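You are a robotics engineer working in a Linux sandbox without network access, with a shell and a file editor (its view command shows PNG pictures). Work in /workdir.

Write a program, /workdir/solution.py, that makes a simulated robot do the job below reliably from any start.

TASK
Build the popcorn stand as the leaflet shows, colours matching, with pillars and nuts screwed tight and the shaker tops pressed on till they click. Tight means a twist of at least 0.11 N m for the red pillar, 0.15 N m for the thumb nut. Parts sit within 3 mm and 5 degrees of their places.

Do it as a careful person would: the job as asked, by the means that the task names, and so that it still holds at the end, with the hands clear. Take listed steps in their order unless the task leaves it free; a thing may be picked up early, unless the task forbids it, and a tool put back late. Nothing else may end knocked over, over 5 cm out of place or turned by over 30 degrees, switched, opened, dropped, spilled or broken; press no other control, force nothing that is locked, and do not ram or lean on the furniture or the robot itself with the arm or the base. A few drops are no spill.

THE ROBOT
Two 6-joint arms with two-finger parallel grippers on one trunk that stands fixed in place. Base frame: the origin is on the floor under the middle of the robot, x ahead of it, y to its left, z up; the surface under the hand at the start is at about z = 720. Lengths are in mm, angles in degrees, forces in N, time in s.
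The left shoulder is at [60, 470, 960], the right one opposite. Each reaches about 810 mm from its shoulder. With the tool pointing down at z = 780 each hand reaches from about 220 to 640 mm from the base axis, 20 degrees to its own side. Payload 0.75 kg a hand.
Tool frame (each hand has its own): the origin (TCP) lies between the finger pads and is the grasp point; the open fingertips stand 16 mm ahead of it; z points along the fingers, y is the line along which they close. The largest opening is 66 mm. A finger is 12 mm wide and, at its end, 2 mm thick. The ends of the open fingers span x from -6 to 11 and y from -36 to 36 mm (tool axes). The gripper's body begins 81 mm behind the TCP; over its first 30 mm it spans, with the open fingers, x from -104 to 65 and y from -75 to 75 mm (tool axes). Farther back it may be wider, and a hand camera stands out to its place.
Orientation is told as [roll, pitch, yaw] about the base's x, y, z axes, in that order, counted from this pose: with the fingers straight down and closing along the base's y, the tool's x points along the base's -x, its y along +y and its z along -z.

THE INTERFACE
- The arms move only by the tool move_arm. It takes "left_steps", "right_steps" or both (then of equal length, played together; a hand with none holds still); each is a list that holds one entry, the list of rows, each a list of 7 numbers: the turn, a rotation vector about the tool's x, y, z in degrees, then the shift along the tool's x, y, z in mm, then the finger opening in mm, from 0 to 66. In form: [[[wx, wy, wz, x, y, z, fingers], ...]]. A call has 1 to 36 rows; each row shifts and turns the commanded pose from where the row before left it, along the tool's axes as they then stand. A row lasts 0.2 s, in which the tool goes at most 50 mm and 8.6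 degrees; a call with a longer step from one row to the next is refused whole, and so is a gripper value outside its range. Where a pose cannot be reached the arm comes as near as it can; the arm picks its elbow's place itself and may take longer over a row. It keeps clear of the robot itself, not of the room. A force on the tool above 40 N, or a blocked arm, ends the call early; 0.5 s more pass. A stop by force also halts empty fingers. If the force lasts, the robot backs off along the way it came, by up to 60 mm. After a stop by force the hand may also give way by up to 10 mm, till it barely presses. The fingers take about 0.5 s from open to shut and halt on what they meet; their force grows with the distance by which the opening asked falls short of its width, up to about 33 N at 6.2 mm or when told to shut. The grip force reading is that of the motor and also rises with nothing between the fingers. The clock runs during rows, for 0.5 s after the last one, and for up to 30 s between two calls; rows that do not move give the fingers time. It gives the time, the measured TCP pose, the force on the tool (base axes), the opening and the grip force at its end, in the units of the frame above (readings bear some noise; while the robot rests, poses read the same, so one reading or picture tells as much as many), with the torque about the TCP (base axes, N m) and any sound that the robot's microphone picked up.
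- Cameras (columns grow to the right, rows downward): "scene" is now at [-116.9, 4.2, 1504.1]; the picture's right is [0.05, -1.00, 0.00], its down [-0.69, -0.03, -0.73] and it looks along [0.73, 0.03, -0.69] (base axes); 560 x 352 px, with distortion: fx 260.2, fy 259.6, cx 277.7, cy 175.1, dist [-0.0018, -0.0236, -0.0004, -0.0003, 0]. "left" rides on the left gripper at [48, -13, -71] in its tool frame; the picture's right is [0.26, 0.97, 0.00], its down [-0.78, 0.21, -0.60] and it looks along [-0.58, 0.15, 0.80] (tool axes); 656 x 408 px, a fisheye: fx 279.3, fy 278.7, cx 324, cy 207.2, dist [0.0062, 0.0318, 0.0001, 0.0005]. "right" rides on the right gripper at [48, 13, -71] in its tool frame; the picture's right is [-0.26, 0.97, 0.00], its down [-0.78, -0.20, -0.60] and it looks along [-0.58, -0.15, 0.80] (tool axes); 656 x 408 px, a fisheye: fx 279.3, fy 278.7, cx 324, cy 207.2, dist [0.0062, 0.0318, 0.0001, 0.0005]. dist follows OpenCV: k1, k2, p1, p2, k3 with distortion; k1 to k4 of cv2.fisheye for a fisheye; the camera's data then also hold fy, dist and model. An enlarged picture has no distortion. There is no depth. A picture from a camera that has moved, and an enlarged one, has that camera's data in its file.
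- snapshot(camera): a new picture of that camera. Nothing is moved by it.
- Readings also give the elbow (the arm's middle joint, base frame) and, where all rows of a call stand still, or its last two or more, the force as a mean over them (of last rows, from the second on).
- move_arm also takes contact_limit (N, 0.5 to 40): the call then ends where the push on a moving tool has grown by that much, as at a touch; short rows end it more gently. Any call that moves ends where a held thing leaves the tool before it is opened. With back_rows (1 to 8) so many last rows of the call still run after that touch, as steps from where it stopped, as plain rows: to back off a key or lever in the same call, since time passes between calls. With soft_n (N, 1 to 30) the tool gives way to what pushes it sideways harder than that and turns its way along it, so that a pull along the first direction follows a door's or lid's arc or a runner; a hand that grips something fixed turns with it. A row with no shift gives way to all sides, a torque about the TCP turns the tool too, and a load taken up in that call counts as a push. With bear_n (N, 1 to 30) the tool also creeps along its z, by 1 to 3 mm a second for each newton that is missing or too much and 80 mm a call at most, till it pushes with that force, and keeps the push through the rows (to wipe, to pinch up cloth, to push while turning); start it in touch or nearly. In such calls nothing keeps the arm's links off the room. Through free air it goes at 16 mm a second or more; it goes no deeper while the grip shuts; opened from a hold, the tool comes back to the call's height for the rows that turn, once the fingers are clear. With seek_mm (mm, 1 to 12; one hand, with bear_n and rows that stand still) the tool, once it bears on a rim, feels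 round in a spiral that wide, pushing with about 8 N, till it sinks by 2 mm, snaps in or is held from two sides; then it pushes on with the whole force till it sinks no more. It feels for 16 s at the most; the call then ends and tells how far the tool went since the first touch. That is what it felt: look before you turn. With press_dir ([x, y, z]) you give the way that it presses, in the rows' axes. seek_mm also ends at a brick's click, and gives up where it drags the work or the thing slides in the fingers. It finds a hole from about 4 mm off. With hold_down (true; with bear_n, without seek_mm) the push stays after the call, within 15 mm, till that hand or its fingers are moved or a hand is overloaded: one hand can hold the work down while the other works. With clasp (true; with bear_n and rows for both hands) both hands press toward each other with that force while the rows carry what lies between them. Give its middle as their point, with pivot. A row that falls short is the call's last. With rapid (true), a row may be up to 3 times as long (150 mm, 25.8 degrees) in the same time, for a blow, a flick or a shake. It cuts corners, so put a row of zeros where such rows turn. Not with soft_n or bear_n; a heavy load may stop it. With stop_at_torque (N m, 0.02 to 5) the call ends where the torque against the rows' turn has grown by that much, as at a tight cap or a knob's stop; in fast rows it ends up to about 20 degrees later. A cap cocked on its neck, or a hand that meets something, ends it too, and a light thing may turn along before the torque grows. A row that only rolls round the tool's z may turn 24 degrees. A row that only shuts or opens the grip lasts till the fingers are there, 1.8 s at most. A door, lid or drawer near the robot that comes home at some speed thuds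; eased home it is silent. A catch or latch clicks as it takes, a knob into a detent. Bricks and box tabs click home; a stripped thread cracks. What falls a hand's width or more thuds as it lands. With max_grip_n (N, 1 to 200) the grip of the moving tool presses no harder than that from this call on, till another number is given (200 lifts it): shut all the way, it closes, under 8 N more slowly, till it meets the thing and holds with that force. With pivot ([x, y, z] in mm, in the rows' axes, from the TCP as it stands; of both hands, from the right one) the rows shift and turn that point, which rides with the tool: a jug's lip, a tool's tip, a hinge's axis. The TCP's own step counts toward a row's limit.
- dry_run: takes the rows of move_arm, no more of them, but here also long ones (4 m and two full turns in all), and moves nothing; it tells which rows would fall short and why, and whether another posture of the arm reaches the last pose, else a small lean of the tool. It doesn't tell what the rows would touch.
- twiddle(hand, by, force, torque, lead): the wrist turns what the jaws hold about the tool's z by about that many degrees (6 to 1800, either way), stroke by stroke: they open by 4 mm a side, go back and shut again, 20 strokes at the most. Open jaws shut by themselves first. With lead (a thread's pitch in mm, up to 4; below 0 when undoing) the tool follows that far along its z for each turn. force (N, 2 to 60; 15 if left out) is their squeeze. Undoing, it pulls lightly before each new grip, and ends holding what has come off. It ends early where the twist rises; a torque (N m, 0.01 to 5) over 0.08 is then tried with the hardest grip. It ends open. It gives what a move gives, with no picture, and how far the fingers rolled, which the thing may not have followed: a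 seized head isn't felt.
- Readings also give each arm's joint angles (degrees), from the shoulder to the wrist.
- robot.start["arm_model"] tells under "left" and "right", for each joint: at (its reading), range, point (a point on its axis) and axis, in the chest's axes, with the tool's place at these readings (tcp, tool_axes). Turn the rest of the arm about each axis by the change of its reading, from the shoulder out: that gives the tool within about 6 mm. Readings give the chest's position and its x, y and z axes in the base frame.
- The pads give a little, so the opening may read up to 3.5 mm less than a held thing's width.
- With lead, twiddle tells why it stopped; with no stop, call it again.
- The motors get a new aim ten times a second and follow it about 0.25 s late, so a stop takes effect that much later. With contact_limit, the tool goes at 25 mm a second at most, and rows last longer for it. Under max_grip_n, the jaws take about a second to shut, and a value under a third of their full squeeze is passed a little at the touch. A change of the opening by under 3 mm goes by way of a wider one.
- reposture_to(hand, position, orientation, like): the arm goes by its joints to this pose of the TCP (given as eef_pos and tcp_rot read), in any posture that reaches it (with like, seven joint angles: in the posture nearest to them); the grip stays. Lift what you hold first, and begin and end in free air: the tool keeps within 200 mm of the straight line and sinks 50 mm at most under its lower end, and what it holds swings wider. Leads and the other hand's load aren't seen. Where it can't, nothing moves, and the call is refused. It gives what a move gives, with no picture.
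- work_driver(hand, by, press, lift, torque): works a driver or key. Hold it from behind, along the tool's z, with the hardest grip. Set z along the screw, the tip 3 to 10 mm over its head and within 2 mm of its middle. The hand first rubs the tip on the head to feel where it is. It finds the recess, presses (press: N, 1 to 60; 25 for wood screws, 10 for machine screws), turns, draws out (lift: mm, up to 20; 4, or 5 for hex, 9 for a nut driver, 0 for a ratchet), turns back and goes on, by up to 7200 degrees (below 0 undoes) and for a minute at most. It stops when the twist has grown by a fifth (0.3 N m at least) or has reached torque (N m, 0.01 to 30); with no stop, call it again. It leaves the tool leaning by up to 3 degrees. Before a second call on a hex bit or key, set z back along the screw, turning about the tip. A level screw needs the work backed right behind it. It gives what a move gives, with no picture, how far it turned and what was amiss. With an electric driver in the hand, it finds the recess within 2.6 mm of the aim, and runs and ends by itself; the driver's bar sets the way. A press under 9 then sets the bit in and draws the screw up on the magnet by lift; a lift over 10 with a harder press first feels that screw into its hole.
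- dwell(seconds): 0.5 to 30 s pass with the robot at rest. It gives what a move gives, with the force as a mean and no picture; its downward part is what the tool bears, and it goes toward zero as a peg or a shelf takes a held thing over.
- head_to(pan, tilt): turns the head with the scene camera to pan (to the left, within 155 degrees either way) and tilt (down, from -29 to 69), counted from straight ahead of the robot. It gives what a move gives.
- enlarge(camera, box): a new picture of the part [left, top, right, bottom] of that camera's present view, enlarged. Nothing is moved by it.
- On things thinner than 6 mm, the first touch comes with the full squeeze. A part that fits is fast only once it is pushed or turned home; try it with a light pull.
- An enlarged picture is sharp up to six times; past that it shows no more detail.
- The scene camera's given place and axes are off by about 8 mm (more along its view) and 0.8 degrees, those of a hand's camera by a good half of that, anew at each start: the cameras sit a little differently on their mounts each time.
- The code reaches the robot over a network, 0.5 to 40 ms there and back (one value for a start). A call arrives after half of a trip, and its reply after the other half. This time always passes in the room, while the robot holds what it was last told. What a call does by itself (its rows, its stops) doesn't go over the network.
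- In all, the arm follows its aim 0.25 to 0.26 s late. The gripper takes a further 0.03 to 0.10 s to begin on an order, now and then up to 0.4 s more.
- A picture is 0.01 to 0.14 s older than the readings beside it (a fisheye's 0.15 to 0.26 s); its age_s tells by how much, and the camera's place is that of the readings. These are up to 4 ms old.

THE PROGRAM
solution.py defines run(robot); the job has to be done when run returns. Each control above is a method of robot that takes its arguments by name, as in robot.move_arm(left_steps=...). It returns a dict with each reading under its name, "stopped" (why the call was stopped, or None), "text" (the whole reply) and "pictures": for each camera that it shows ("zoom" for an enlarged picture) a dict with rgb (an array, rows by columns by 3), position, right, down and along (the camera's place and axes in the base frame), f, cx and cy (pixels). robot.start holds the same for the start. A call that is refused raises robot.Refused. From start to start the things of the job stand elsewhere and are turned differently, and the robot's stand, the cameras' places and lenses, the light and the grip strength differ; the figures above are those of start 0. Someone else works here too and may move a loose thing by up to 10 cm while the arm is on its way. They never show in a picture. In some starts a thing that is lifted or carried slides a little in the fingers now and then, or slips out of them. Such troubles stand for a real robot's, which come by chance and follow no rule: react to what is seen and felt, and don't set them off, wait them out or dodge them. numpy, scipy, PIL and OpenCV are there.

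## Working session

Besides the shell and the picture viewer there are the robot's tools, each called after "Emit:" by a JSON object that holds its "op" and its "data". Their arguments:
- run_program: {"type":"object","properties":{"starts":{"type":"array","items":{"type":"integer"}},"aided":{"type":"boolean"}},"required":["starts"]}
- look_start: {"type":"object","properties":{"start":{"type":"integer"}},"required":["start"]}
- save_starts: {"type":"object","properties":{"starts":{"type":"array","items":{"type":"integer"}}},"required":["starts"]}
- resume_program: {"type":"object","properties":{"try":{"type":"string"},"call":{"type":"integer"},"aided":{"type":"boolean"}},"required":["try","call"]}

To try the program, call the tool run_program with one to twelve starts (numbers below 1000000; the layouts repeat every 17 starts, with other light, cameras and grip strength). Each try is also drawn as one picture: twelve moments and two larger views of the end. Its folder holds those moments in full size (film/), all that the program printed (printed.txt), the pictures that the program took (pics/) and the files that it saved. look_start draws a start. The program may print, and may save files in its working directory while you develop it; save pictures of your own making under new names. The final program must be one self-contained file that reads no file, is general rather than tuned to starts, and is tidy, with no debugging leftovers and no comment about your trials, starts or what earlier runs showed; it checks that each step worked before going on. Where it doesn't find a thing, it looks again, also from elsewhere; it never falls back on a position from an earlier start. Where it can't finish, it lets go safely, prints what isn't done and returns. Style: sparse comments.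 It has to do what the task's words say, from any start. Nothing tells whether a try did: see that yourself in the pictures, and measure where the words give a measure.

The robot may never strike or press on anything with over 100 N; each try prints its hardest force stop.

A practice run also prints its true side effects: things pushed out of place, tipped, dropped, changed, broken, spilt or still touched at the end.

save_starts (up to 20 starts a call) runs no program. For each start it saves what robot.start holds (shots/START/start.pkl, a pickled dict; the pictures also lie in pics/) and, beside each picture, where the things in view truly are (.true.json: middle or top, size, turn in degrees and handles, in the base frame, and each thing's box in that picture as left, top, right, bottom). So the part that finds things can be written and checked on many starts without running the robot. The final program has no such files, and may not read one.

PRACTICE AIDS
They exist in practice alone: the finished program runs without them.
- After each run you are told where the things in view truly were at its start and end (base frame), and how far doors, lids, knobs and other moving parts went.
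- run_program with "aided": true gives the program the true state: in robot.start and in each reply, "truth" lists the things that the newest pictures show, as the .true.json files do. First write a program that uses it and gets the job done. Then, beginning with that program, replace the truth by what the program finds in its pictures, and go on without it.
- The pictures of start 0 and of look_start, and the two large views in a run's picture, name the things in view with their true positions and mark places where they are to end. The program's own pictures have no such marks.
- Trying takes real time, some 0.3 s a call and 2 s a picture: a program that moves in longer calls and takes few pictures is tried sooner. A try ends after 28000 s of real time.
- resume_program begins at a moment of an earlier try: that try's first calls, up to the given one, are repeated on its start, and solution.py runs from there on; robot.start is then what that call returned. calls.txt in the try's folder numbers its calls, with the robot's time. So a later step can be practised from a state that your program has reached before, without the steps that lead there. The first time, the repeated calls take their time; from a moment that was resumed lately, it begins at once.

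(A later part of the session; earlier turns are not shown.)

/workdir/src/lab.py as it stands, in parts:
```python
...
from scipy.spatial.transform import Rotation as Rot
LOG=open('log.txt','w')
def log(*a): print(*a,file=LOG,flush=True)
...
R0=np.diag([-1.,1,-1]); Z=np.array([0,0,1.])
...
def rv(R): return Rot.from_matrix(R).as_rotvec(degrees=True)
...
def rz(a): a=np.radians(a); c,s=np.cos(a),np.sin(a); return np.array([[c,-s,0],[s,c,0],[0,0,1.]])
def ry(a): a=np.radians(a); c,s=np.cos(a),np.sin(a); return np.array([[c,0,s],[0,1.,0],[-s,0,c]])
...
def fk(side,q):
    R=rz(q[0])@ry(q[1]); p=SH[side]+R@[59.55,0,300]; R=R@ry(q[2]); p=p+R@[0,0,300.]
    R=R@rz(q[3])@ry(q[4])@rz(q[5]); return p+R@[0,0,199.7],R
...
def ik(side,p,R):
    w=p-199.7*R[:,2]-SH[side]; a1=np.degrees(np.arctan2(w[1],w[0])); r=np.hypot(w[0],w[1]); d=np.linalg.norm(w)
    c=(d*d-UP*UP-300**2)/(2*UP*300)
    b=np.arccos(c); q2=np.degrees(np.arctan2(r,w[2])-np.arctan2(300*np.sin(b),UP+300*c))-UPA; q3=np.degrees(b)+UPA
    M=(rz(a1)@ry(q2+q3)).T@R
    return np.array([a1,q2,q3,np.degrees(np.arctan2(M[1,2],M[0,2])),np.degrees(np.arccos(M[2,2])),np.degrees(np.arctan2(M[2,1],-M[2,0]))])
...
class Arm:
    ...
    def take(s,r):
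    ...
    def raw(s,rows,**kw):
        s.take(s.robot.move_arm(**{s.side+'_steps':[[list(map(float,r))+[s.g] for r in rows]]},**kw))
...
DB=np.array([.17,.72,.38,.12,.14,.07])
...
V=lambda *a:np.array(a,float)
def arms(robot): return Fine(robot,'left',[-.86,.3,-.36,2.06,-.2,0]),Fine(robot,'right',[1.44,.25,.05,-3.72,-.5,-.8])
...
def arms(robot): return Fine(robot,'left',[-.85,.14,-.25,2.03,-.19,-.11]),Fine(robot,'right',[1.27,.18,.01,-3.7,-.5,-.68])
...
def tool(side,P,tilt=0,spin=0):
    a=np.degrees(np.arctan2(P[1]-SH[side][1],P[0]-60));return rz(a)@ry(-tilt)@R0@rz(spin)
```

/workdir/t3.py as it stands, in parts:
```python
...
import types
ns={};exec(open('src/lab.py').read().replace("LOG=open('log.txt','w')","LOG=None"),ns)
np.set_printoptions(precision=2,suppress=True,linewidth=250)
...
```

```bash
cd /workdir; grep -v settle runs/015*/log.txt | cut -c1-170
```

```text
wall 1798039123.4615028
to t 2.6 p [ 246.84  429.65 1082.38] z [ 0.27 -0.81] q6 -12 F [ 4.6 -2.   3.5] T [ 0.04 -0.23  0.05] w 66.0 0.0  
to t 5.6 p [493.09 -48.8  827.57] z [19.07  0.69] q6 52 F [-8.5 -9.4  1.5] T [-0.13  0.22 -0.04] w 50.0 0.0  
line t 6.7 p [496.8  -43.   766.89] z [19.58  1.45] q6 54 F [-8.7 -8.9  2.2] T [-0.11  0.13 -0.04] w 50.0 0.0  
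line t 8.1 p [497.19 -44.8  750.61] z [19.8   1.42] q6 55 F [1.3 1.2 4.8] T [-0.09  0.18 -0.04] w 49.8 0.1  
grip t 15.8 p [497.46 -48.74 750.55] z [19.44  1.28] q6 56 F [ 5.5  5.6 17. ] T [-0.15  0.13 -0.21] w 28.0 32.0  
  truth [('popcorn stand base', [444.0, -18.0, 735.0], 93.0, 0)]
drag t 17.9 p [476.64 -57.06 750.97] z [20.01  0.76] q6 62 F [16.7 10.3 12.8] T [-0.15  0.14 -0.38] w 28.0 31.6  
[405.  -10.5  93.7]
  truth [('popcorn stand base', [425.0, -24.0, 736.0], 91.0, 0)]
drag t 20.1 p [439.56 -52.83 751.2 ] z [20.    0.28] q6 67 F [20.8  5.7 15.5] T [-0.16  0.08 -0.33] w 28.0 31.2  
[365.   -5.   93.7]
  truth [('popcorn stand base', [388.0, -21.0, 736.0], 91.0, 0)]
grip t 21.3 p [430.63 -49.23 751.48] z [19.72 -0.01] q6 67 F [10.2 -4.7 20.7] T [ 0.37  0.   -0.07] w 44.4 0.1  
line t 22.6 p [380.87 -34.23 769.15] z [16.05 -2.05] q6 63 F [ 0.   0.8 -4.5] T [ 0.17 -0.21  0.02] w 45.0 0.1  
  truth [('popcorn stand base', [352.0, -16.0, 736.0], 90.0, 0)]
to t 23.8 p [412.66 -47.53 834.71] z [0.37 0.86] q6 51 F [ 0.3 -0.8 -4.9] T [ 0.04 -0.13 -0.03] w 50.0 0.1  
line t 25.1 p [400.28 -47.88 772.66] z [0.13 0.44] q6 51 F [1.  1.2 2. ] T [-0.11  0.2   0.  ] w 50.0 0.0  
line t 26.6 p [405.6  -50.01 748.95] z [-0.34 -0.16] q6 51 F [-7.3 -8.8  4. ] T [-0.17  0.21  0.01] w 50.0 0.1  
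grip t 29.3 p [407.09 -49.94 749.1 ] z [-0.4   0.35] q6 51 F [8.3 9.4 0.8] T [-0.39  0.02  0.  ] w 27.2 31.9  
  truth [('popcorn stand base', [351.0, -16.0, 736.0], 90.0, 0)]
drag t 31.5 p [374.98 -67.96 749.02] z [ 0.22 -0.35] q6 84 F [6.9 7.7 0.2] T [-0.03  0.    0.69] w 27.0 32.5  
[354.6 -13.8  54. ]
  truth [('popcorn stand base', [343.0, -10.0, 736.0], 60.0, 0)]
```

```bash
cd /workdir; sed -n 1,40p fitkin.py | grep -n -A8 "def grav"; cat src/lab.py - > solution.py <<'E'
def run(robot):
    L,R=arms(robot);t0=time.time();log('wall',t0);rng=np.random.default_rng(0);D=[]
    for A,y in((L,330),(R,-330)):
        r=robot.reposture_to(hand=A.side,position=[330,y,1000],orientation=[0,0,0]);A.take(r);log(r['text']);A.c=ik(A.side,V(330,y,1000),R0);D.append((A.side,'rep',A.c,A.q,A.F,A.T,r['t']))
    def both(tag,f):
        rows={A.side+'_steps':[A.rows(f(A))] for A in(L,R)};r=robot.move_arm(**rows)
        for A in(L,R): A.take(r);D.append((A.side,tag,A.c,A.q,A.F,A.T,r['t']))
        if r['stopped'] or L.extra: log(tag,r['stopped'],L.extra)
    for k in range(40):
        T={}
        for A,s in((L,1),(R,-1)):
            while 1:
                p=V(rng.uniform(280,640),s*rng.uniform(150,450),rng.uniform(860,920))
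                with np.errstate(all='ignore'): q=ik(A.side,p,tool(A.side,p,rng.choice([0,0,20]),rng.uniform(-40,40)))
                if q[1]<66: break
            T[A]=q
        sm=lambda n:(1-np.cos(np.arange(1,n+1)/n*np.pi))/2
        both('big',lambda A:[A.c+(T[A]-A.c)*t for t in sm(26)])
        if k%4==0: both('rest',lambda A:[A.c]*3)
        if k%4==1: both('dither',lambda A:[A.c+DB*(-1)**i*1.6*(1-i/9) for i in range(10)])
        if k%4==2: both('dither2',lambda A:[A.c+DB*(-1)**(i//2)*1.4*(1-(i//2)/5) for i in range(11)])
        for i in range(3):
            d={A:rng.choice([-1,1],6)*(2*DB+rng.uniform(0,.8,6)) for A in(L,R)};n=(1,3,6)[i]
            both('small%d'%n,lambda A:[A.c+d[A]*(j+1)/n for j in range(n)])
    pickle.dump(D,open('d.pkl','wb'));log('wall',time.time(),time.time()-t0)
E
```

```text
4:def grav(side,q):
5-    # gravity moment arms (m) of wrist and hand about each joint
6-    ax=[];pt=[];R=rz(q[0]);p=SH[side].copy();ax.append([0,0,1]);pt.append(p);ax.append(R[:,1]);pt.append(p)
7-    R=R@ry(q[1]);e=p+R@[59.55,0,300];ax.append(R[:,1]);pt.append(e);R=R@ry(q[2]);w=e+R@[0,0,300];ax.append(R[:,2]);pt.append(w)
8-    R=R@rz(q[3]);ax.append(R[:,1]);pt.append(w);R=R@ry(q[4]);ax.append(R[:,2]);pt.append(w);R=R@rz(q[5]);h=w+R@[-10,0,90]
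9-    ms=[(1.5,e,1),(1.0,(e+w)/2,2),(.5,w,2),(1.,h,5)]
10-    return np.array([sum(m*np.cross(c-pt[j],[0,0,-9.81e-3])@ax[j] for m,c,k in ms if k>=j) for j in range(6)])
11-def model(x,side,q,Tc,G):
12-    qq=q+x[:6]+G*np.r_[0,x[12:16],0]+np.tanh(G*20)*np.r_[0,0,0,x[16:19]]
```

Emit:
{"op": "run_program", "data": {"starts": [12,2,29], "aided": true}}

```text
start 12: the program ran to its end; ended at 446 s after 192 calls; force stops 0; side effects: none; picture: runs/016_start12/film.png
truly, at the start (base frame, mm): popcorn stand base middle [445.0, -16.0, 736.0], turned 94.0 degrees; tub rack middle [558.0, 295.0, 749.0], turned -90.0 degrees; popcorn sign middle [658.0, 295.0, 775.0], turned -90.0 degrees; blue striped popcorn tub middle [777.0, -424.0, 763.0], turned -16.0 degrees; salt shaker middle [310.0, -255.0, 753.0], turned -116.0 degrees; yellow striped popcorn tub middle [582.0, -223.0, 772.0], turned -117.0 degrees; cheese shaker middle [605.0, -351.0, 762.0], turned 120.0 degrees; red striped popcorn tub middle [741.0, -245.0, 745.0], turned -73.0 degrees; chilli shaker middle [480.0, -235.0, 762.0], turned 17.0 degrees; red pillar middle [479.0, 480.0, 751.0], turned -58.0 degrees; thumb nut middle [364.0, 230.0, 730.0], turned 168.0 degrees; red pillar middle [398.0, 464.0, 751.0], turned -27.0 degrees; thumb nut middle [457.0, 280.0, 739.0], turned 32.0 degrees; blue shaker top middle [396.0, -195.0, 733.0], turned 75.0 degrees; yellow shaker top middle [626.0, -110.0, 728.0], turned -12.0 degrees; red shaker top middle [297.0, -353.0, 728.0], turned -35.0 degrees
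truly, at the end (base frame, mm): popcorn stand base middle [445.0, -16.0, 736.0], turned 94.0 degrees; tub rack middle [558.0, 295.0, 749.0], turned -90.0 degrees; popcorn sign middle [658.0, 295.0, 775.0], turned -90.0 degrees; blue striped popcorn tub middle [777.0, -424.0, 763.0], turned -16.0 degrees; salt shaker middle [310.0, -255.0, 753.0], turned -116.0 degrees; yellow striped popcorn tub middle [582.0, -223.0, 772.0], turned -117.0 degrees; cheese shaker middle [605.0, -351.0, 762.0], turned 120.0 degrees; red striped popcorn tub middle [741.0, -245.0, 745.0], turned -73.0 degrees; chilli shaker middle [445.0, -272.0, 748.0], turned -42.0 degrees; red pillar middle [479.0, 480.0, 751.0], turned -58.0 degrees; thumb nut middle [364.0, 230.0, 730.0], turned 168.0 degrees; red pillar middle [398.0, 464.0, 751.0], turned -27.0 degrees; thumb nut middle [457.0, 280.0, 739.0], turned 32.0 degrees; blue shaker top middle [396.0, -195.0, 733.0], turned 75.0 degrees; yellow shaker top middle [626.0, -110.0, 728.0], turned -12.0 degrees; red shaker top middle [297.0, -353.0, 728.0], turned -35.0 degrees

start 2: the program ran to its end; ended at 447 s after 192 calls; force stops 0; side effects: none; picture: runs/016_start2/film.png
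truly, at the start (base frame, mm): popcorn stand base middle [531.0, 8.0, 736.0], turned -91.0 degrees; tub rack middle [558.0, 295.0, 749.0], turned -90.0 degrees; popcorn sign middle [658.0, 295.0, 775.0], turned -90.0 degrees; blue striped popcorn tub middle [723.0, -286.0, 763.0], turned -23.0 degrees; salt shaker middle [669.0, -422.0, 762.0], turned -82.0 degrees; yellow striped popcorn tub middle [615.0, -294.0, 772.0], turned -12.0 degrees; cheese shaker middle [564.0, -493.0, 753.0], turned 172.0 degrees; red striped popcorn tub middle [304.0, -330.0, 763.0], turned -135.0 degrees; chilli shaker middle [314.0, -58.0, 753.0], turned 57.0 degrees; red pillar middle [387.0, 314.0, 751.0], turned 28.0 degrees; thumb nut middle [436.0, 291.0, 739.0], turned -100.0 degrees; red pillar middle [376.0, 182.0, 751.0], turned -166.0 degrees; thumb nut middle [479.0, 481.0, 730.0], turned -145.0 degrees; blue shaker top middle [399.0, 33.0, 728.0], turned 160.0 degrees; yellow shaker top middle [556.0, -191.0, 737.0], turned -133.0 degrees; red shaker top middle [313.0, -194.0, 728.0], turned -95.0 degrees
truly, at the end (base frame, mm): popcorn stand base middle [531.0, 8.0, 736.0], turned -91.0 degrees; tub rack middle [516.0, 286.0, 749.0], turned -98.0 degrees; popcorn sign middle [614.0, 271.0, 775.0], turned -98.0 degrees; blue striped popcorn tub middle [723.0, -286.0, 763.0], turned -23.0 degrees; salt shaker middle [669.0, -422.0, 762.0], turned -82.0 degrees; yellow striped popcorn tub middle [616.0, -294.0, 772.0], turned -10.0 degrees; cheese shaker middle [564.0, -493.0, 753.0], turned 172.0 degrees; red striped popcorn tub middle [304.0, -330.0, 763.0], turned -135.0 degrees; chilli shaker middle [314.0, -58.0, 753.0], turned 57.0 degrees; red pillar middle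 [359.0, 320.0, 751.0], turned 14.0 degrees; thumb nut middle [395.0, 300.0, 739.0], turned -109.0 degrees; red pillar middle [344.0, 180.0, 751.0], turned -131.0 degrees; thumb nut middle [479.0, 481.0, 730.0], turned -145.0 degrees; blue shaker top middle [399.0, 33.0, 728.0], turned 160.0 degrees; yellow shaker top middle [556.0, -191.0, 737.0], turned -133.0 degrees; red shaker top middle [313.0, -194.0, 728.0], turned -95.0 degrees

start 29: the program ran to its end; ended at 442 s after 192 calls; force stops 0; side effects: none; picture: runs/016_start29/film.png
truly, at the start (base frame, mm): popcorn stand base middle [445.0, -16.0, 736.0], turned 94.0 degrees; tub rack middle [558.0, 295.0, 749.0], turned -90.0 degrees; popcorn sign middle [658.0, 295.0, 775.0], turned -90.0 degrees; blue striped popcorn tub middle [777.0, -424.0, 763.0], turned -16.0 degrees; salt shaker middle [310.0, -255.0, 753.0], turned -116.0 degrees; yellow striped popcorn tub middle [582.0, -223.0, 772.0], turned -117.0 degrees; cheese shaker middle [605.0, -351.0, 762.0], turned 120.0 degrees; red striped popcorn tub middle [741.0, -245.0, 745.0], turned -73.0 degrees; chilli shaker middle [480.0, -235.0, 762.0], turned 17.0 degrees; red pillar middle [479.0, 480.0, 751.0], turned -58.0 degrees; thumb nut middle [364.0, 230.0, 730.0], turned 168.0 degrees; red pillar middle [398.0, 464.0, 751.0], turned -27.0 degrees; thumb nut middle [457.0, 280.0, 739.0], turned 32.0 degrees; blue shaker top middle [396.0, -195.0, 733.0], turned 75.0 degrees; yellow shaker top middle [626.0, -110.0, 728.0], turned -12.0 degrees; red shaker top middle [297.0, -353.0, 728.0], turned -35.0 degrees
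truly, at the end (base frame, mm): popcorn stand base middle [445.0, -16.0, 736.0], turned 94.0 degrees; tub rack middle [558.0, 295.0, 749.0], turned -90.0 degrees; popcorn sign middle [658.0, 295.0, 775.0], turned -90.0 degrees; blue striped popcorn tub middle [777.0, -424.0, 763.0], turned -16.0 degrees; salt shaker middle [310.0, -255.0, 753.0], turned -116.0 degrees; yellow striped popcorn tub middle [582.0, -223.0, 772.0], turned -117.0 degrees; cheese shaker middle [605.0, -351.0, 762.0], turned 120.0 degrees; red striped popcorn tub middle [741.0, -245.0, 745.0], turned -73.0 degrees; chilli shaker middle [446.0, -273.0, 748.0], turned -40.0 degrees; red pillar middle [479.0, 480.0, 751.0], turned -58.0 degrees; thumb nut middle [364.0, 230.0, 730.0], turned 168.0 degrees; red pillar middle [398.0, 464.0, 751.0], turned -27.0 degrees; thumb nut middle [457.0, 280.0, 739.0], turned 32.0 degrees; blue shaker top middle [396.0, -195.0, 733.0], turned 75.0 degrees; yellow shaker top middle [626.0, -110.0, 728.0], turned -12.0 degrees; red shaker top middle [297.0, -353.0, 728.0], turned -35.0 degrees
```

```bash
cd /workdir; grep -h wall runs/016*/log.txt; head -30 runs/016_start12/log.txt | cut -c1-250
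```

```text
wall 1798039203.1969156
wall 1798039456.6773832 253.48046803474426
wall 1798039203.0118237
wall 1798039452.145126 249.1333029270172
wall 1798039203.5656483
wall 1798039452.4755232 248.90987586975098
wall 1798039203.1969156
t: 1.4
left_eef_pos: [330.3, 328.8, 994.0]
left_tcp_rot: [0.4, 1.2, -0.2]
left_wrist_force: [6.9, -4.5, 2.2]
left_wrist_torque: [0.09, 0.12, 0.03]
left_gripper_width: 66.0
left_grasp_force: 0.0
left_joint angles: [27.5, -7.9, 0.0, 111.7, 0.2, 77.4, 27.2]
left_elbow: [75.9, 462.0, 1265.0]
right_eef_pos: [317.3, -152.8, 1041.6]
right_tcp_rot: [-0.6, 0.7, 0.3]
right_wrist_force: [-1.6, -3.5, -1.8]
right_wrist_torque: [0.15, -0.1, 0.04]
right_gripper_width: 66.0
right_grasp_force: 0.1
right_joint angles: [50.9, 10.2, 0.0, 80.4, 0.2, 90.3, 50.5]
right_elbow: [131.2, -383.1, 1245.0]
chest position: [0.0, -0.1, 960.0]
chest axes: [[1.0, 0.0, 0.0], [0.0, 1.0, 0.0], [0.0, 0.0, 1.0]]
head pan, tilt: [4.3, 45.5]
t: 2.8
left_eef_pos: [329.9, 329.0, 994.0]
left_tcp_rot: [0.4, 1.1, -0.2]
left_wrist_force: [6.9, -3.7, 0.9]
left_wrist_torque: [0.02, 0.08, 0.01]
left_gripper_width: 66.0
left_grasp_force: 0.1
left_joint angles: [27.5, -8.0, 0.0, 111.8, 0.2, 77.4, 27.2]
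left_elbow: [75.1, 462.1, 1265.0]
```

```bash
cd /workdir; cat > t4.py <<'E'
import sys
exec(open('src/lab.py').read().replace("LOG=open('log.txt','w')","LOG=None"))
def gf(q):
    R=ry(q[1]);e=R@[59.55,0,300];R=R@ry(q[2]);f=R@[0,0,300];a4=R[:,2];R=R@rz(q[3]);a5=R[:,1];R=R@ry(q[4]);z=R[:,2];x=(R@rz(q[5]))[:,0]
    m=lambda v,a:np.cross(v,-Z)@a
    return [[1],[e[0]/300,f[0]/300,z[0],1],[f[0]/300,z[0],1],[m(z,a4),m(x,a4),1],[m(z,a5),m(x,a5),1],[m(x,z),1]]
for s in(12,29,2):
  D=pickle.load(open(f'runs/016_start{s}/d.pkl','rb'))
  for side in('left','right'):
    d=[x for x in D if x[0]==side];C=np.array([x[2] for x in d]);Q=np.array([x[3] for x in d]);tag=np.array([x[1] for x in d])
    P=np.array([fk(side,q)[0] for q in Q]);print(s,side,'minz',P[P[:,2].argmin()])
    S=np.sign(np.diff(C,axis=0,prepend=C[:1]));E=C-Q;G=[gf(q) for q in Q]
    for j in range(6):
        X=np.array([list(g[j])+[sg] for g,sg in zip(G,S[:,j])]);ok=np.char.startswith(tag,'small')&(P[:,2]>840)
        w=np.linalg.lstsq(X[ok],E[ok,j],rcond=None)[0];u=E[:,j]-X[:,:-1]@w[:-1];r=u*S[:,j]
        big=(tag=='big')&(abs(np.diff(C,axis=0,prepend=C[:1])[:,j])>3)
        print('  J',j+1,w,' '.join('%s %.2f/%.2f'%(t,r[m].mean(),r[m].std()) for t,m in[('big',big)]+[(t,(tag==t)&ok) for t in('small1','small3','small6')]),' '.join('%s %.2f/%.2f'%(t,u[tag==t].mean(),u[tag==t].std()) for t in('dither','dither2')))
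E
python t4.py
```

```text
12 left minz [579.42 320.39 824.73]
  J 1 [-0.06  0.16] big 0.14/0.19 small1 0.12/0.19 small3 0.20/0.15 small6 0.17/0.13 dither -0.02/0.18 dither2 -0.00/0.12
  J 2 [-0.53  0.61 -0.22 -0.82  0.78] big 0.76/0.48 small1 0.78/0.41 small3 0.71/0.37 small6 0.87/0.41 dither 0.15/0.56 dither2 0.00/0.37
  J 3 [-3.66  0.16  2.27  0.34] big 0.63/0.79 small1 0.31/0.68 small3 0.44/0.58 small6 0.28/0.65 dither -0.14/0.60 dither2 -0.02/0.38
  J 4 [3.64 0.08 0.04 0.14] big nan/nan small1 0.19/0.20 small3 0.08/0.23 small6 0.14/0.19 dither -0.04/0.14 dither2 -0.05/0.24
  J 5 [-0.9   0.08  0.19  0.07] big 0.36/0.51 small1 -0.03/0.42 small3 0.21/0.38 small6 0.04/0.46 dither 0.17/0.37 dither2 -0.04/0.26
  J 6 [0.13 0.01 0.05] big 0.18/0.27 small1 0.11/0.24 small3 0.03/0.29 small6 0.00/0.24 dither 0.03/0.20 dither2 0.08/0.25
12 right minz [ 515.26 -245.99  798.78]
  J 1 [0.19 0.09] big 0.16/0.21 small1 0.06/0.29 small3 0.15/0.24 small6 0.06/0.19 dither -0.01/0.29 dither2 -0.03/0.24
  J 2 [-1.09 -1.47 -0.19  0.76  0.76] big 0.83/0.28 small1 0.77/0.28 small3 0.75/0.32 small6 0.74/0.27 dither 0.07/0.40 dither2 -0.05/0.44
  J 3 [ 2.34 -0.3  -2.17  0.28] big 0.49/0.39 small1 0.30/0.32 small3 0.31/0.57 small6 0.21/0.46 dither -0.04/0.41 dither2 0.24/0.58
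  J 4 [ 4.23  0.18 -0.25  0.18] big nan/nan small1 0.28/0.32 small3 0.13/0.26 small6 0.11/0.21 dither -0.06/0.48 dither2 0.11/0.07
  J 5 [ 0.1  -0.58 -0.78  0.12] big 0.17/0.23 small1 0.19/0.25 small3 0.09/0.35 small6 0.06/0.30 dither 0.05/0.21 dither2 -0.22/0.33
  J 6 [-1.01  0.43  0.15] big 0.28/0.43 small1 0.18/0.61 small3 0.18/0.43 small6 0.08/0.37 dither 0.02/0.82 dither2 -0.07/0.27
29 left minz [578.71 319.72 824.63]
  J 1 [-0.09  0.15] big 0.17/0.17 small1 0.12/0.17 small3 0.16/0.18 small6 0.18/0.13 dither 0.03/0.18 dither2 0.06/0.13
  J 2 [-0.95  1.28 -0.47 -1.23  0.8 ] big 0.75/0.42 small1 0.80/0.34 small3 0.76/0.36 small6 0.84/0.33 dither 0.18/0.28 dither2 -0.10/0.40
  J 3 [-3.1   0.35  1.81  0.34] big 0.55/0.57 small1 0.28/0.51 small3 0.39/0.51 small6 0.36/0.54 dither -0.09/0.44 dither2 0.25/0.44
  J 4 [0.13 0.14 0.08 0.11] big nan/nan small1 0.17/0.17 small3 0.09/0.30 small6 0.06/0.23 dither -0.00/0.14 dither2 -0.10/0.31
  J 5 [-1.27  1.16  1.16  0.11] big 0.30/0.43 small1 0.10/0.38 small3 0.22/0.29 small6 0.01/0.30 dither 0.06/0.34 dither2 -0.11/0.25
  J 6 [-0.69 -0.06  0.08] big 0.16/0.30 small1 0.08/0.22 small3 0.10/0.40 small6 0.08/0.29 dither -0.06/0.32 dither2 0.16/0.36
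29 right minz [ 514.53 -246.16  798.79]
  J 1 [0.15 0.11] big 0.17/0.20 small1 0.08/0.24 small3 0.15/0.21 small6 0.09/0.21 dither 0.04/0.22 dither2 0.04/0.23
  J 2 [-1.15 -0.33  0.13 -0.27  0.75] big 0.80/0.29 small1 0.75/0.40 small3 0.71/0.32 small6 0.78/0.23 dither 0.11/0.30 dither2 -0.05/0.38
  J 3 [ 1.9  -0.37 -1.74  0.39] big 0.46/0.43 small1 0.38/0.62 small3 0.51/0.37 small6 0.29/0.35 dither -0.22/0.43 dither2 0.10/0.79
  J 4 [ 4.76  0.1  -0.19  0.19] big nan/nan small1 0.30/0.29 small3 0.13/0.24 small6 0.14/0.17 dither -0.09/0.36 dither2 0.02/0.06
  J 5 [-0.07 -0.12 -0.35  0.16] big 0.19/0.33 small1 0.20/0.38 small3 0.12/0.31 small6 0.17/0.25 dither 0.28/0.22 dither2 -0.05/0.43
  J 6 [-0.97  0.41  0.11] big 0.32/0.48 small1 0.09/0.57 small3 0.14/0.43 small6 0.09/0.31 dither 0.12/0.65 dither2 0.04/0.37
2 left minz [578.7  319.74 825.29]
  J 1 [-0.07  0.11] big 0.08/0.17 small1 0.07/0.19 small3 0.13/0.15 small6 0.15/0.14 dither 0.02/0.18 dither2 0.01/0.09
  J 2 [-0.64  0.69 -0.23 -0.88  0.77] big 0.74/0.40 small1 0.77/0.28 small3 0.74/0.34 small6 0.80/0.25 dither 0.09/0.40 dither2 0.01/0.34
  J 3 [-3.61 -0.07  2.27  0.31] big 0.45/0.56 small1 0.34/0.38 small3 0.36/0.54 small6 0.23/0.46 dither -0.18/0.49 dither2 -0.01/0.39
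  J 4 [4.68 0.13 0.05 0.14] big nan/nan small1 0.18/0.25 small3 0.09/0.25 small6 0.14/0.19 dither -0.16/0.19 dither2 -0.09/0.16
  J 5 [-0.83  0.3   0.39  0.15] big 0.32/0.37 small1 0.11/0.33 small3 0.25/0.36 small6 0.08/0.28 dither 0.16/0.30 dither2 0.10/0.29
  J 6 [-0.01 -0.01  0.06] big 0.15/0.27 small1 0.04/0.39 small3 0.07/0.37 small6 0.06/0.26 dither 0.23/0.35 dither2 0.01/0.21
2 right minz [ 513.9  -247.19  796.36]
  J 1 [0.18 0.13] big 0.20/0.20 small1 0.11/0.19 small3 0.16/0.22 small6 0.12/0.22 dither -0.04/0.22 dither2 -0.04/0.22
  J 2 [-1.27 -0.37  0.14 -0.13  0.73] big 0.81/0.28 small1 0.73/0.32 small3 0.69/0.21 small6 0.77/0.27 dither 0.10/0.33 dither2 0.01/0.25
  J 3 [ 1.85 -0.46 -1.72  0.3 ] big 0.46/0.33 small1 0.29/0.50 small3 0.42/0.30 small6 0.17/0.49 dither -0.08/0.30 dither2 0.12/0.55
  J 4 [ 6.6   0.14 -0.24  0.21] big nan/nan small1 0.26/0.23 small3 0.16/0.35 small6 0.20/0.28 dither 0.02/0.40 dither2 0.14/0.08
  J 5 [ 0.01  0.08 -0.19  0.17] big 0.23/0.25 small1 0.23/0.35 small3 0.14/0.24 small6 0.14/0.33 dither 0.06/0.21 dither2 -0.14/0.41
  J 6 [-1.16  0.45  0.15] big 0.24/0.43 small1 0.18/0.43 small3 0.15/0.51 small6 0.13/0.43 dither -0.06/0.62 dither2 -0.15/0.34/workdir/t4.py:17: RuntimeWarning: Mean of empty slice.
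  print('  J',j+1,w,' '.join('%s %.2f/%.2f'%(t,r[m].mean(),r[m].std()) for t,m in[('big',big)]+[(t,(tag==t)&ok) for t in('small1','small3','small6')]),' '.join('%s %.2f/%.2f'%(t,u[tag==t].mean(),u[tag==t].std()) for t in('dither','dither2')))
numpy/_core/_methods.py:144: RuntimeWarning: invalid value encountered in scalar divide
  ret = ret.dtype.type(ret / rcount)
numpy/_core/_methods.py:222: RuntimeWarning: Degrees of freedom <= 0 for slice
  ret = _var(a, axis=axis, dtype=dtype, out=out, ddof=ddof,
numpy/_core/_methods.py:180: RuntimeWarning: invalid value encountered in divide
  arrmean = um.true_divide(arrmean, div, out=arrmean,
numpy/_core/_methods.py:214: RuntimeWarning: invalid value encountered in scalar divide
  ret = ret.dtype.type(ret / rcount)
```

```bash
cd /workdir; cat > t5.py <<'E'
exec(open('src/lab.py').read().replace("LOG=open('log.txt','w')","LOG=None"))
D=pickle.load(open(f'runs/016_start12/d.pkl','rb'))
d=[x for x in D if x[0]=='right']
for i,x in enumerate(d):
    if i<30 or i%12==0:
        pc,Rc=fk('right',x[2]);p,R=fk('right',x[3]);print(i,x[1],x[6],pc.round(),'e',(pc-p).round(1),rv(Rc@R.T).round(1),'c-q',x[2]-x[3],np.sign(x[2]-d[i-1][2]).astype(int))
E
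python t5.py; tail -n +38 runs/016_start12/log.txt | cut -c1-200 | head
```

```text
0 rep 2.8 [ 330. -330. 1000.] e [-0.1 -0.3  6.1] [ 0.4 -1.1  0.1] c-q [ 0.04 -1.1  -0.06 -0.13 -0.06 -0.01] [ 1 -1 -1  1  1  1]
1 big 8.7 [ 609. -332.  904.] e [3.1 0.6 7.8] [ 0.2 -1.   0.1] c-q [ 0.   -0.22 -1.1  -0.04  0.33 -0.12] [-1  1 -1  0  1 -1]
2 rest 9.9 [ 609. -332.  904.] e [2.  0.3 7.2] [ 0.2 -0.8  0.1] c-q [-0.01 -0.37 -0.68 -0.03  0.23 -0.12] [0 0 0 0 0 0]
3 small1 10.8 [ 618. -337.  930.] e [ 4.3 -1.7 24. ] [ 0.4 -2.9  0.2] c-q [-0.19 -2.34 -0.1  -0.25 -0.48 -0.34] [-1 -1 -1 -1 -1 -1]
4 small3 12.0 [ 618. -341.  944.] e [ 2.9 -0.9 23.6] [ 0.7 -2.4 -0.4] c-q [-0.19 -2.   -0.66  0.09  0.16  0.18] [-1 -1  1  1 -1  1]
5 small6 13.7 [ 613. -334.  955.] e [ 1.1  1.5 22.4] [ 0.4 -2.5  0.3] c-q [ 0.19 -2.28  0.04 -0.2  -0.27 -0.08] [ 1 -1  1 -1  1 -1]
6 big 19.5 [ 411. -182.  898.] e [ 0.7  2.4 14.7] [ 1.2 -1.4 -0.1] c-q [ 0.17 -1.91  0.09  0.04 -0.07  0.27] [ 1 -1  1  1 -1  1]
7 dither 22.0 [ 411. -182.  898.] e [ 2.9  3.  12.9] [ 1.2 -1.7 -0.2] c-q [ 0.09 -1.52 -0.2  -0.09 -0.35  0.31] [0 0 0 0 0 0]
8 small1 22.8 [ 421. -177.  921.] e [ 5.6  2.2 18.2] [ 1.8 -2.3 -0.5] c-q [-0.22 -1.98 -0.42  0.   -0.54  0.27] [-1 -1 -1  1 -1  1]
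9 small3 23.9 [ 431. -182.  908.] e [4.4 0.7 5.9] [ 0.6 -1.4  0. ] c-q [-0.07 -0.61 -0.17 -0.47 -0.7   0.07] [-1  1 -1 -1 -1 -1]
10 small6 25.7 [ 439. -179.  931.] e [ 4.3  2.1 19.8] [ 1.8 -2.3 -0.2] c-q [-0.11 -2.14 -0.36  0.01 -0.4   0.07] [-1 -1 -1  1  1 -1]
11 big 31.4 [ 479. -393.  894.] e [ 2.  -1.9 12.3] [ 0.4 -1.8  0.2] c-q [-0.3  -1.86  0.31  0.01 -0.31 -0.54] [-1 -1  1 -1 -1 -1]
12 dither2 34.2 [ 479. -393.  894.] e [ 4.  -0.7  9. ] [ 0.2 -1.6 -0.1] c-q [-0.15 -1.07 -0.23 -0.12 -0.32 -0.03] [0 0 0 0 0 0]
13 small1 34.9 [ 486. -383.  914.] e [ 5.   1.4 16.2] [ 0.6 -2.5  0.2] c-q [-0.01 -1.89 -0.41  0.13 -0.31 -0.21] [ 1 -1 -1  1  1 -1]
14 small3 36.1 [ 492. -384.  934.] e [ 4.1 -0.3 16.9] [ 0.6 -2.6 -0.2] c-q [-0.19 -2.03 -0.25  0.14 -0.39 -0.02] [-1 -1 -1  1  1  1]
15 small6 37.8 [ 482. -381.  914.] e [0.1 0.6 2. ] [-0.1 -0.1  0.3] c-q [ 0.14 -0.18 -0.14 -0.16  0.2  -0.12] [ 1  1  1 -1  1 -1]
16 big 43.6 [ 633. -321.  860.] e [ 2.   1.4 11.7] [ 0.2 -1.3 -0. ] c-q [ 0.12 -1.34  0.41 -0.1  -0.34  0.16] [ 1  1 -1 -1  1  1]
17 small1 44.3 [ 634. -329.  874.] e [ 3.8 -0.1 27.3] [ 0.3 -2.5 -0.3] c-q [ 0.   -2.86  0.41 -0.31 -0.01  0.31] [-1 -1  1 -1  1  1]
18 small3 45.5 [ 628. -324.  850.] e [3.3 0.5 9.9] [ 0.3 -1.4  0. ] c-q [ 0.01 -1.06  0.16 -0.11 -0.49 -0.03] [ 1  1  1 -1 -1 -1]
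19 small6 47.2 [ 628. -311.  868.] e [ 4.8  3.7 25.6] [ 0.8 -2.6  0.1] c-q [ 0.19 -2.34 -0.33  0.08 -0.06  0.06] [ 1 -1  1  1 -1  1]
20 big 53.0 [ 311. -363.  907.] e [0.3 1.1 3.7] [ 0.3 -1.   0.1] c-q [ 0.25 -0.98  0.21 -0.1  -0.32  0.21] [ 1 -1  1  1 -1  1]
21 rest 54.1 [ 311. -363.  907.] e [0.5 1.3 3.8] [ 0.4 -1.   0.1] c-q [ 0.24 -0.94  0.16 -0.06 -0.31  0.19] [0 0 0 0 0 0]
22 small1 54.9 [ 321. -360.  904.] e [4.7 3.2 1.7] [ 0.6 -0.9 -0.3] c-q [ 0.09  0.13 -0.55  0.26 -0.65  0.2 ] [-1  1 -1  1 -1 -1]
23 small3 56.0 [ 315. -363.  890.] e [-0.3  1.3 -0.9] [-0.1 -0.4  0.5] c-q [ 0.44 -0.06  0.27 -0.27 -0.56  0.14] [ 1  1  1 -1 -1 -1]
24 small6 57.9 [ 315. -356.  887.] e [3.8 2.6 2.7] [ 0.2 -0.6 -0.1] c-q [ 0.24  0.02 -0.71 -0.11  0.02  0.39] [ 1  1 -1  1  1  1]
25 big 63.6 [ 483. -295.  914.] e [4.3 1.8 6.3] [ 0.3 -0.9  0.1] c-q [ 0.06 -0.17 -1.   -0.11  0.21 -0.04] [-1  1 -1 -1  1 -1]
26 dither 66.2 [ 483. -295.  914.] e [2.7 1.  9.6] [ 0.4 -1.3  0.1] c-q [ 0.03 -0.98 -0.36 -0.1  -0.02 -0.06] [0 0 0 0 0 0]
27 small1 66.9 [ 477. -292.  924.] e [ 0.2  0.6 14.5] [ 0.4 -1.8  0. ] c-q [ 0.19 -1.98  0.23 -0.31 -0.03  0.28] [ 1 -1  1 -1  1  1]
28 small3 68.0 [ 482. -290.  944.] e [ 4.5  0.6 18.9] [ 1.2 -2.3 -0.4] c-q [-0.23 -1.88 -0.76  0.19  0.06  0.15] [-1 -1 -1  1  1  1]
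29 small6 69.8 [ 477. -291.  954.] e [ 1.2  0.2 15. ] [ 0.6 -1.9  0.3] c-q [ 0.04 -1.83 -0.09 -0.18 -0.1  -0.23] [ 1 -1  1 -1 -1 -1]
36 small1 88.4 [ 443. -292.  855.] e [-0.2  2.1 -0.2] [ 0.2 -0.5  0.2] c-q [ 0.27 -0.16  0.29  0.01 -0.63  0.02] [ 1  1  1  1 -1 -1]
48 small6 114.1 [ 351. -260.  856.] e [ 5.8  5.9 12.1] [ 1.3 -2.1  0.2] c-q [ 0.29 -1.57 -0.62 -0.14 -0.26  0.22] [ 1 -1 -1 -1 -1  1]
60 small1 143.3 [ 339. -450.  912.] e [4.  0.3 5.1] [-0.2 -0.9 -0.2] c-q [ 0.29 -0.35 -0.63 -0.67  0.05  0.95] [-1  1 -1 -1  1  1]
72 small6 170.4 [ 594. -255.  885.] e [ 2.8  2.9 24.5] [ 0.8 -2.6 -0. ] c-q [ 0.24 -3.05  1.17 -0.21 -0.85  0.25] [ 1 -1 -1 -1  1  1]
84 small1 199.4 [ 542. -240.  849.] e [ 0.3 -0.7  1.3] [-0.  -0.1 -0.2] c-q [-0.04 -0.17  0.06 -0.16 -0.    0.29] [-1  1  1 -1  1  1]
96 big 229.7 [ 502. -328.  866.] e [ 2.3  3.3 13.9] [ 0.8 -2.1 -0.5] c-q [ 0.36 -1.91  0.47 -0.23 -0.84  1.03] [ 1 -1  1 -1 -1  1]
108 small1 256.1 [ 604. -242.  871.] e [5.6 2.  9.2] [ 0.4 -1.5 -0.3] c-q [ 0.06 -0.37 -0.83 -0.37 -0.35  0.48] [-1  1 -1 -1 -1  1]
120 big 285.0 [ 365. -408.  906.] e [1.9 0.1 3. ] [ 0.2 -0.6 -0.6] c-q [-0.09 -0.39 -0.2   0.08 -0.06  0.43] [-1  1 -1  1  1  1]
132 small3 311.1 [ 611. -301.  867.] e [-1.6  0.1  4.4] [-0.2 -0.4  0.1] c-q [ 0.17 -1.27  1.63 -0.32 -0.63  0.08] [ 1  1  1 -1  1 -1]
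144 big 341.3 [ 631. -376.  867.] e [ 1.9 -0.5  9.5] [ 0.1 -1.3 -0.6] c-q [-0.04 -1.36  0.81 -0.09 -0.73  0.58] [-1  1  1  1 -1  1]
156 small3 366.0 [ 598. -289.  892.] e [2.4 1.  9.4] [ 0.2 -1.  -0.5] c-q [ 0.13 -0.7  -0.43 -0.4   0.16  0.78] [-1  1 -1  1  1  1]
168 big 397.6 [ 554. -332.  879.] e [0.8 1.5 5.6] [ 0.  -1.  -0.4] c-q [ 0.23 -0.8   0.32 -0.23 -0.46  0.74] [-1 -1  1  1 -1  1]
180 small3 422.4 [ 625. -207.  907.] e [ 1.5  0.1 26.3] [ 0.7 -2.5 -0.5] c-q [ 0.13 -3.    1.12 -0.58 -0.67  0.7 ] [-1 -1  1 -1  1 -1]
right_elbow: [74.8, -461.9, 1265.0]
chest position: [0.0, -0.1, 960.0]
chest axes: [[1.0, 0.0, 0.0], [0.0, 1.0, 0.0], [0.0, 0.0, 1.0]]
head pan, tilt: [4.3, 45.5]
wall 1798039456.6773832 253.48046803474426
```

```bash
cd /workdir; tail -3 runs/012_start12/log.txt; cat > t5.py <<'E'
exec(open('src/lab.py').read().replace("LOG=open('log.txt','w')","LOG=None"))
dd=[[x for x in pickle.load(open(f'runs/016_start{s}/d.pkl','rb')) if x[0]=='right'] for s in(12,29,2)]
for i in list(range(54,66)):
    x=dd[0][i];print(i,x[1],x[2]-dd[0][i-1][2])
    for d in dd: print('      ',d[i][2]-d[i][3],d[i][4],d[i][5])
E
python t5.py
```

```text
3 [-0.02 -0.03 -0.03  0.    0.33  0.36  0.34  0.33  0.33  0.66  0.66  0.66  0.67  0.63  0.63  0.63  0.63  0.63  0.67  0.67  0.67  0.67  0.67  0.36  0.36  0.36  0.39  0.4   0.39  0.14] [0.05 0.65 0.22 0.7  0.4  0.21]
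4 [-0.02 -0.01 -0.01  0.    0.   -0.02 -0.02 -0.1  -0.21  0.14  0.14  0.15  0.15  0.16  0.07  0.09  0.07  0.07  0.08  0.17  0.31  0.51  0.52 -0.1  -0.1  -0.14 -0.14 -0.4  -0.39 -0.39] [0.03 0.33 0.41 0.22 0.92 0.14]
0 [0.01 0.01 0.02 0.01 0.02 0.03 0.07 0.09 0.14 0.15 0.16 0.21 0.28 0.33 0.34 0.34 0.35 0.32 0.33 0.33 0.33 0.34 0.34 0.33 0.33 0.32 0.31 0.21 0.21 0.08] [0.34 0.08 0.46 0.04 0.41 0.5 ]
54 big [ -1.16  11.94 -12.79   2.28 -14.47 -16.75]
       [-0.06 -0.55 -0.52 -0.11 -0.5   0.24] [-10.7  -4.4   0. ] [-0.13  0.08  0.02]
       [-0.1  -1.03  0.48 -0.   -1.11  0.05] [-12.9  -4.6  -1.4] [-0.04 -0.1   0.01]
       [-0.16 -0.85  0.21 -0.05 -0.99 -0.07] [-3.1 -0.1  1. ] [-0.16  0.19 -0.01]
55 small1 [-1.11 -2.01  1.49  0.99  0.92  0.24]
       [ 0.12 -2.43 -0.02 -0.21  0.37  0.6 ] [13.9  4.6 -2.7] [-0.02 -0.22  0.02]
       [ 0.03 -2.63  0.98 -0.04 -0.69  0.29] [14.6  4.8 -1.7] [-0.01 -0.22  0.05]
       [-0.09 -2.46  0.32  0.18 -0.16  0.19] [13.3  4.  -1.3] [-0.04 -0.24  0.05]
56 small3 [ 0.92 -1.89 -1.54  0.58 -1.07 -0.47]
       [ 0.14 -2.89  0.41  0.15 -1.14  0.1 ] [ 2.8  0.9 -4.3] [-0.13  0.17  0.03]
       [ 0.07 -2.48 -0.49 -0.06 -0.26  0.18] [ 6.7  1.1 -2.9] [-0.1  0.2  0. ]
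       [ 0.12 -2.13 -0.59  0.06 -0.15 -0.  ] [ 8.3  3.3 -2.8] [-0.09  0.18 -0.01]
57 small6 [-0.54 -2.06 -1.37  0.92  0.39 -0.74]
       [ 0.02 -2.6  -0.05  0.07 -0.57  0.18] [ 3.5  1.2 -4.6] [-0.05 -0.06  0.02]
       [ 0.02 -2.68 -0.16 -0.23 -0.44  0.28] [ 2.   0.8 -4. ] [ 0.12 -0.03 -0.04]
       [ 0.05 -2.61 -0.   -0.43 -0.66  0.57] [ 4.3  0.8 -3.6] [-0.03  0.   -0.01]
58 big [-13.06 -54.58  84.39  -2.49 -22.67  23.  ]
       [ 0.   -1.02  0.27 -0.2  -0.43  0.48] [5.9 0.3 0.5] [-0.08  0.17  0.03]
       [ 0.   -0.98  0.22 -0.11 -0.31  0.24] [ 6.2  0.8 -0.6] [ 0.05  0.21 -0.07]
       [ 0.11 -1.08  0.31 -0.22 -0.42  0.44] [ 6.6  0.3 -0.7] [-0.05  0.2   0.03]
59 rest [0. 0. 0. 0. 0. 0.]
       [ 0.03 -1.01  0.18 -0.21 -0.34  0.5 ] [6.  0.9 1.2] [-0.07  0.2   0.05]
       [ 0.   -0.95  0.19 -0.11 -0.3   0.24] [7.3 0.4 0.7] [ 0.09  0.15 -0.03]
       [ 0.11 -1.08  0.3  -0.22 -0.41  0.44] [6.5 0.6 0. ] [-0.01  0.19  0.03]
60 small1 [-0.35  1.53 -0.89 -0.52  0.29  0.88]
       [ 0.29 -0.35 -0.63 -0.67  0.05  0.95] [-5.1 -0.8 -1.2] [ 0.01 -0.19 -0.06]
       [ 0.01 -0.11 -0.55 -0.53 -0.25  0.57] [-5.7  0.1 -1.7] [ 0.08 -0.19 -0.04]
       [ 0.05 -0.04 -0.61 -0.63 -0.15  0.87] [-3.8  0.9  0.5] [ 0.05  0.2  -0.04]
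61 small3 [-0.64 -1.61  1.09  0.59  1.08  0.83]
       [ 0.26 -1.12  0.19 -0.46  0.14  1.17] [ 6.5  0.6 -1.5] [-0.06 -0.2   0.01]
       [-0.07 -1.17  0.52 -0.15 -0.15  0.35] [ 6.6  0.4 -2. ] [ 0.1  -0.21 -0.01]
       [ 0.3  -1.07  0.23 -0.45  0.13  0.99] [ 7.1  1.2 -2.5] [-0.03 -0.17  0.03]
62 small6 [-0.35 -1.74 -1.03 -0.56  0.98  0.49]
       [ 0.09 -0.74 -0.8  -0.16  0.01  0.05] [ 1.  -1.1 -3.7] [0.09 0.02 0.01]
       [-0.05 -1.11 -0.54 -0.19  0.23 -0.02] [ 2.6  0.3 -3.7] [ 0.06 -0.12 -0.04]
       [ 0.13 -1.04 -0.48 -0.76 -0.18  0.94] [ 0.9  0.3 -3.8] [-0.01  0.04  0.03]
63 big [ 26.24  60.15 -72.16   0.5   32.32 -15.35]
       [ 0.21 -0.45 -0.6  -0.12  0.03  0.13] [-9.5 -5.5 -0.2] [-0.01 -0.25 -0.01]
       [ 0.18 -0.27 -0.95 -0.1   0.32 -0.09] [-8.9 -5.6 -0.6] [-0.02 -0.12  0.01]
       [ 0.26 -0.51 -0.42 -0.04  0.05  0.14] [-8.8 -5.  -0.2] [ 0.08 -0.22 -0.01]
64 dither [0. 0. 0. 0. 0. 0.]
       [-0.07 -1.32  0.45 -0.12 -0.58  0.18] [-5.1 -3.7  0.5] [ 0.08 -0.17 -0.03]
       [ 0.07 -1.18 -0.14 -0.11  0.04  0.1 ] [ 0.5  0.5 -0.1] [ 0.07 -0.09 -0.03]
       [ 0.01 -1.21 -0.02 -0.   -0.28  0.15] [-2.3 -1.8 -1.2] [ 0.14 -0.16  0.  ]
65 small1 [-0.72  1.88 -0.99 -0.61  0.32  0.79]
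       [-0.06 -0.61 -0.05 -0.25 -0.49  0.21] [-9.5 -5.2  1.1] [ 0.09 -0.01 -0.01]
       [-0.24 -0.49 -0.28 -0.24 -0.24  0.37] [-10.4  -5.9   0.2] [ 0.2  -0.13 -0.03]
       [ 0.01 -0.54 -0.41 -0.4  -0.04  0.52] [-9.  -4.9 -0.2] [ 0.17 -0.11  0.  ]
```

```bash
cd /workdir; cat src/lab.py - > solution.py <<'E'
def run(robot):
    L,R=arms(robot)
    r=robot.reposture_to(hand='left',position=[340,150,900],orientation=[0,0,-45]);L.take(r)
    def seq(tag,row,n):
        o=[];p0,Ra=fk('left',L.q);q0=L.q.copy()
        for i in range(n):
            L.raw(row);p,Rb=fk('left',L.q);o.append(np.r_[rv(Ra.T@Rb),Ra.T@(p-p0),L.q-q0])
        log(tag)
        for k,x in zip('wx wy wz x y z 1 2 3 4 5 6'.split(),np.array(o).T): log('%2s'%k,' '.join('%4d'%round(v*100) for v in x))
    L.raw([[0,0,0,0,2,4]]*4);L.raw([[0]*6]*5)
    seq('y',[[0,0,0,0,.2,0]],24)
    seq('wz',[[0,0,.1,0,0,0]],24)
    seq('y with wz kick',[[0,0,3,0,.2,0],[0,0,-3,0,0,0]],24)
    seq('x with wz kick',[[0,0,3,0,0,0],[0,0,-3,.3,0,0]],24)
    seq('y with bear',[[0,0,0,0,.2,0]]*1,0)
E
```

```text
(no output)
```

Emit:
{"op": "run_program", "data": {"starts": [12], "aided": true}}

```text
start 12: the program ran to its end; ended at 86 s after 99 calls; force stops 0; side effects: none; picture: runs/017_start12/film.png
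truly, at the start (base frame, mm): popcorn stand base middle [445.0, -16.0, 736.0], turned 94.0 degrees; tub rack middle [558.0, 295.0, 749.0], turned -90.0 degrees; popcorn sign middle [658.0, 295.0, 775.0], turned -90.0 degrees; blue striped popcorn tub middle [777.0, -424.0, 763.0], turned -16.0 degrees; salt shaker middle [310.0, -255.0, 753.0], turned -116.0 degrees; yellow striped popcorn tub middle [582.0, -223.0, 772.0], turned -117.0 degrees; cheese shaker middle [605.0, -351.0, 762.0], turned 120.0 degrees; red striped popcorn tub middle [741.0, -245.0, 745.0], turned -73.0 degrees; chilli shaker middle [480.0, -235.0, 762.0], turned 17.0 degrees; red pillar middle [479.0, 480.0, 751.0], turned -58.0 degrees; thumb nut middle [364.0, 230.0, 730.0], turned 168.0 degrees; red pillar middle [398.0, 464.0, 751.0], turned -27.0 degrees; thumb nut middle [457.0, 280.0, 739.0], turned 32.0 degrees; blue shaker top middle [396.0, -195.0, 733.0], turned 75.0 degrees; yellow shaker top middle [626.0, -110.0, 728.0], turned -12.0 degrees; red shaker top middle [297.0, -353.0, 728.0], turned -35.0 degrees
truly, at the end (base frame, mm): popcorn stand base middle [445.0, -16.0, 736.0], turned 94.0 degrees; tub rack middle [558.0, 295.0, 749.0], turned -90.0 degrees; popcorn sign middle [658.0, 295.0, 775.0], turned -90.0 degrees; blue striped popcorn tub middle [777.0, -424.0, 763.0], turned -16.0 degrees; salt shaker middle [310.0, -255.0, 753.0], turned -116.0 degrees; yellow striped popcorn tub middle [582.0, -223.0, 772.0], turned -117.0 degrees; cheese shaker middle [605.0, -351.0, 762.0], turned 120.0 degrees; red striped popcorn tub middle [741.0, -245.0, 745.0], turned -73.0 degrees; chilli shaker middle [480.0, -235.0, 762.0], turned 17.0 degrees; red pillar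 middle [479.0, 480.0, 751.0], turned -58.0 degrees; thumb nut middle [364.0, 230.0, 730.0], turned 168.0 degrees; red pillar middle [398.0, 464.0, 751.0], turned -27.0 degrees; thumb nut middle [457.0, 280.0, 739.0], turned 32.0 degrees; blue shaker top middle [396.0, -195.0, 733.0], turned 75.0 degrees; yellow shaker top middle [626.0, -110.0, 728.0], turned -12.0 degrees; red shaker top middle [297.0, -353.0, 728.0], turned -35.0 degrees
```

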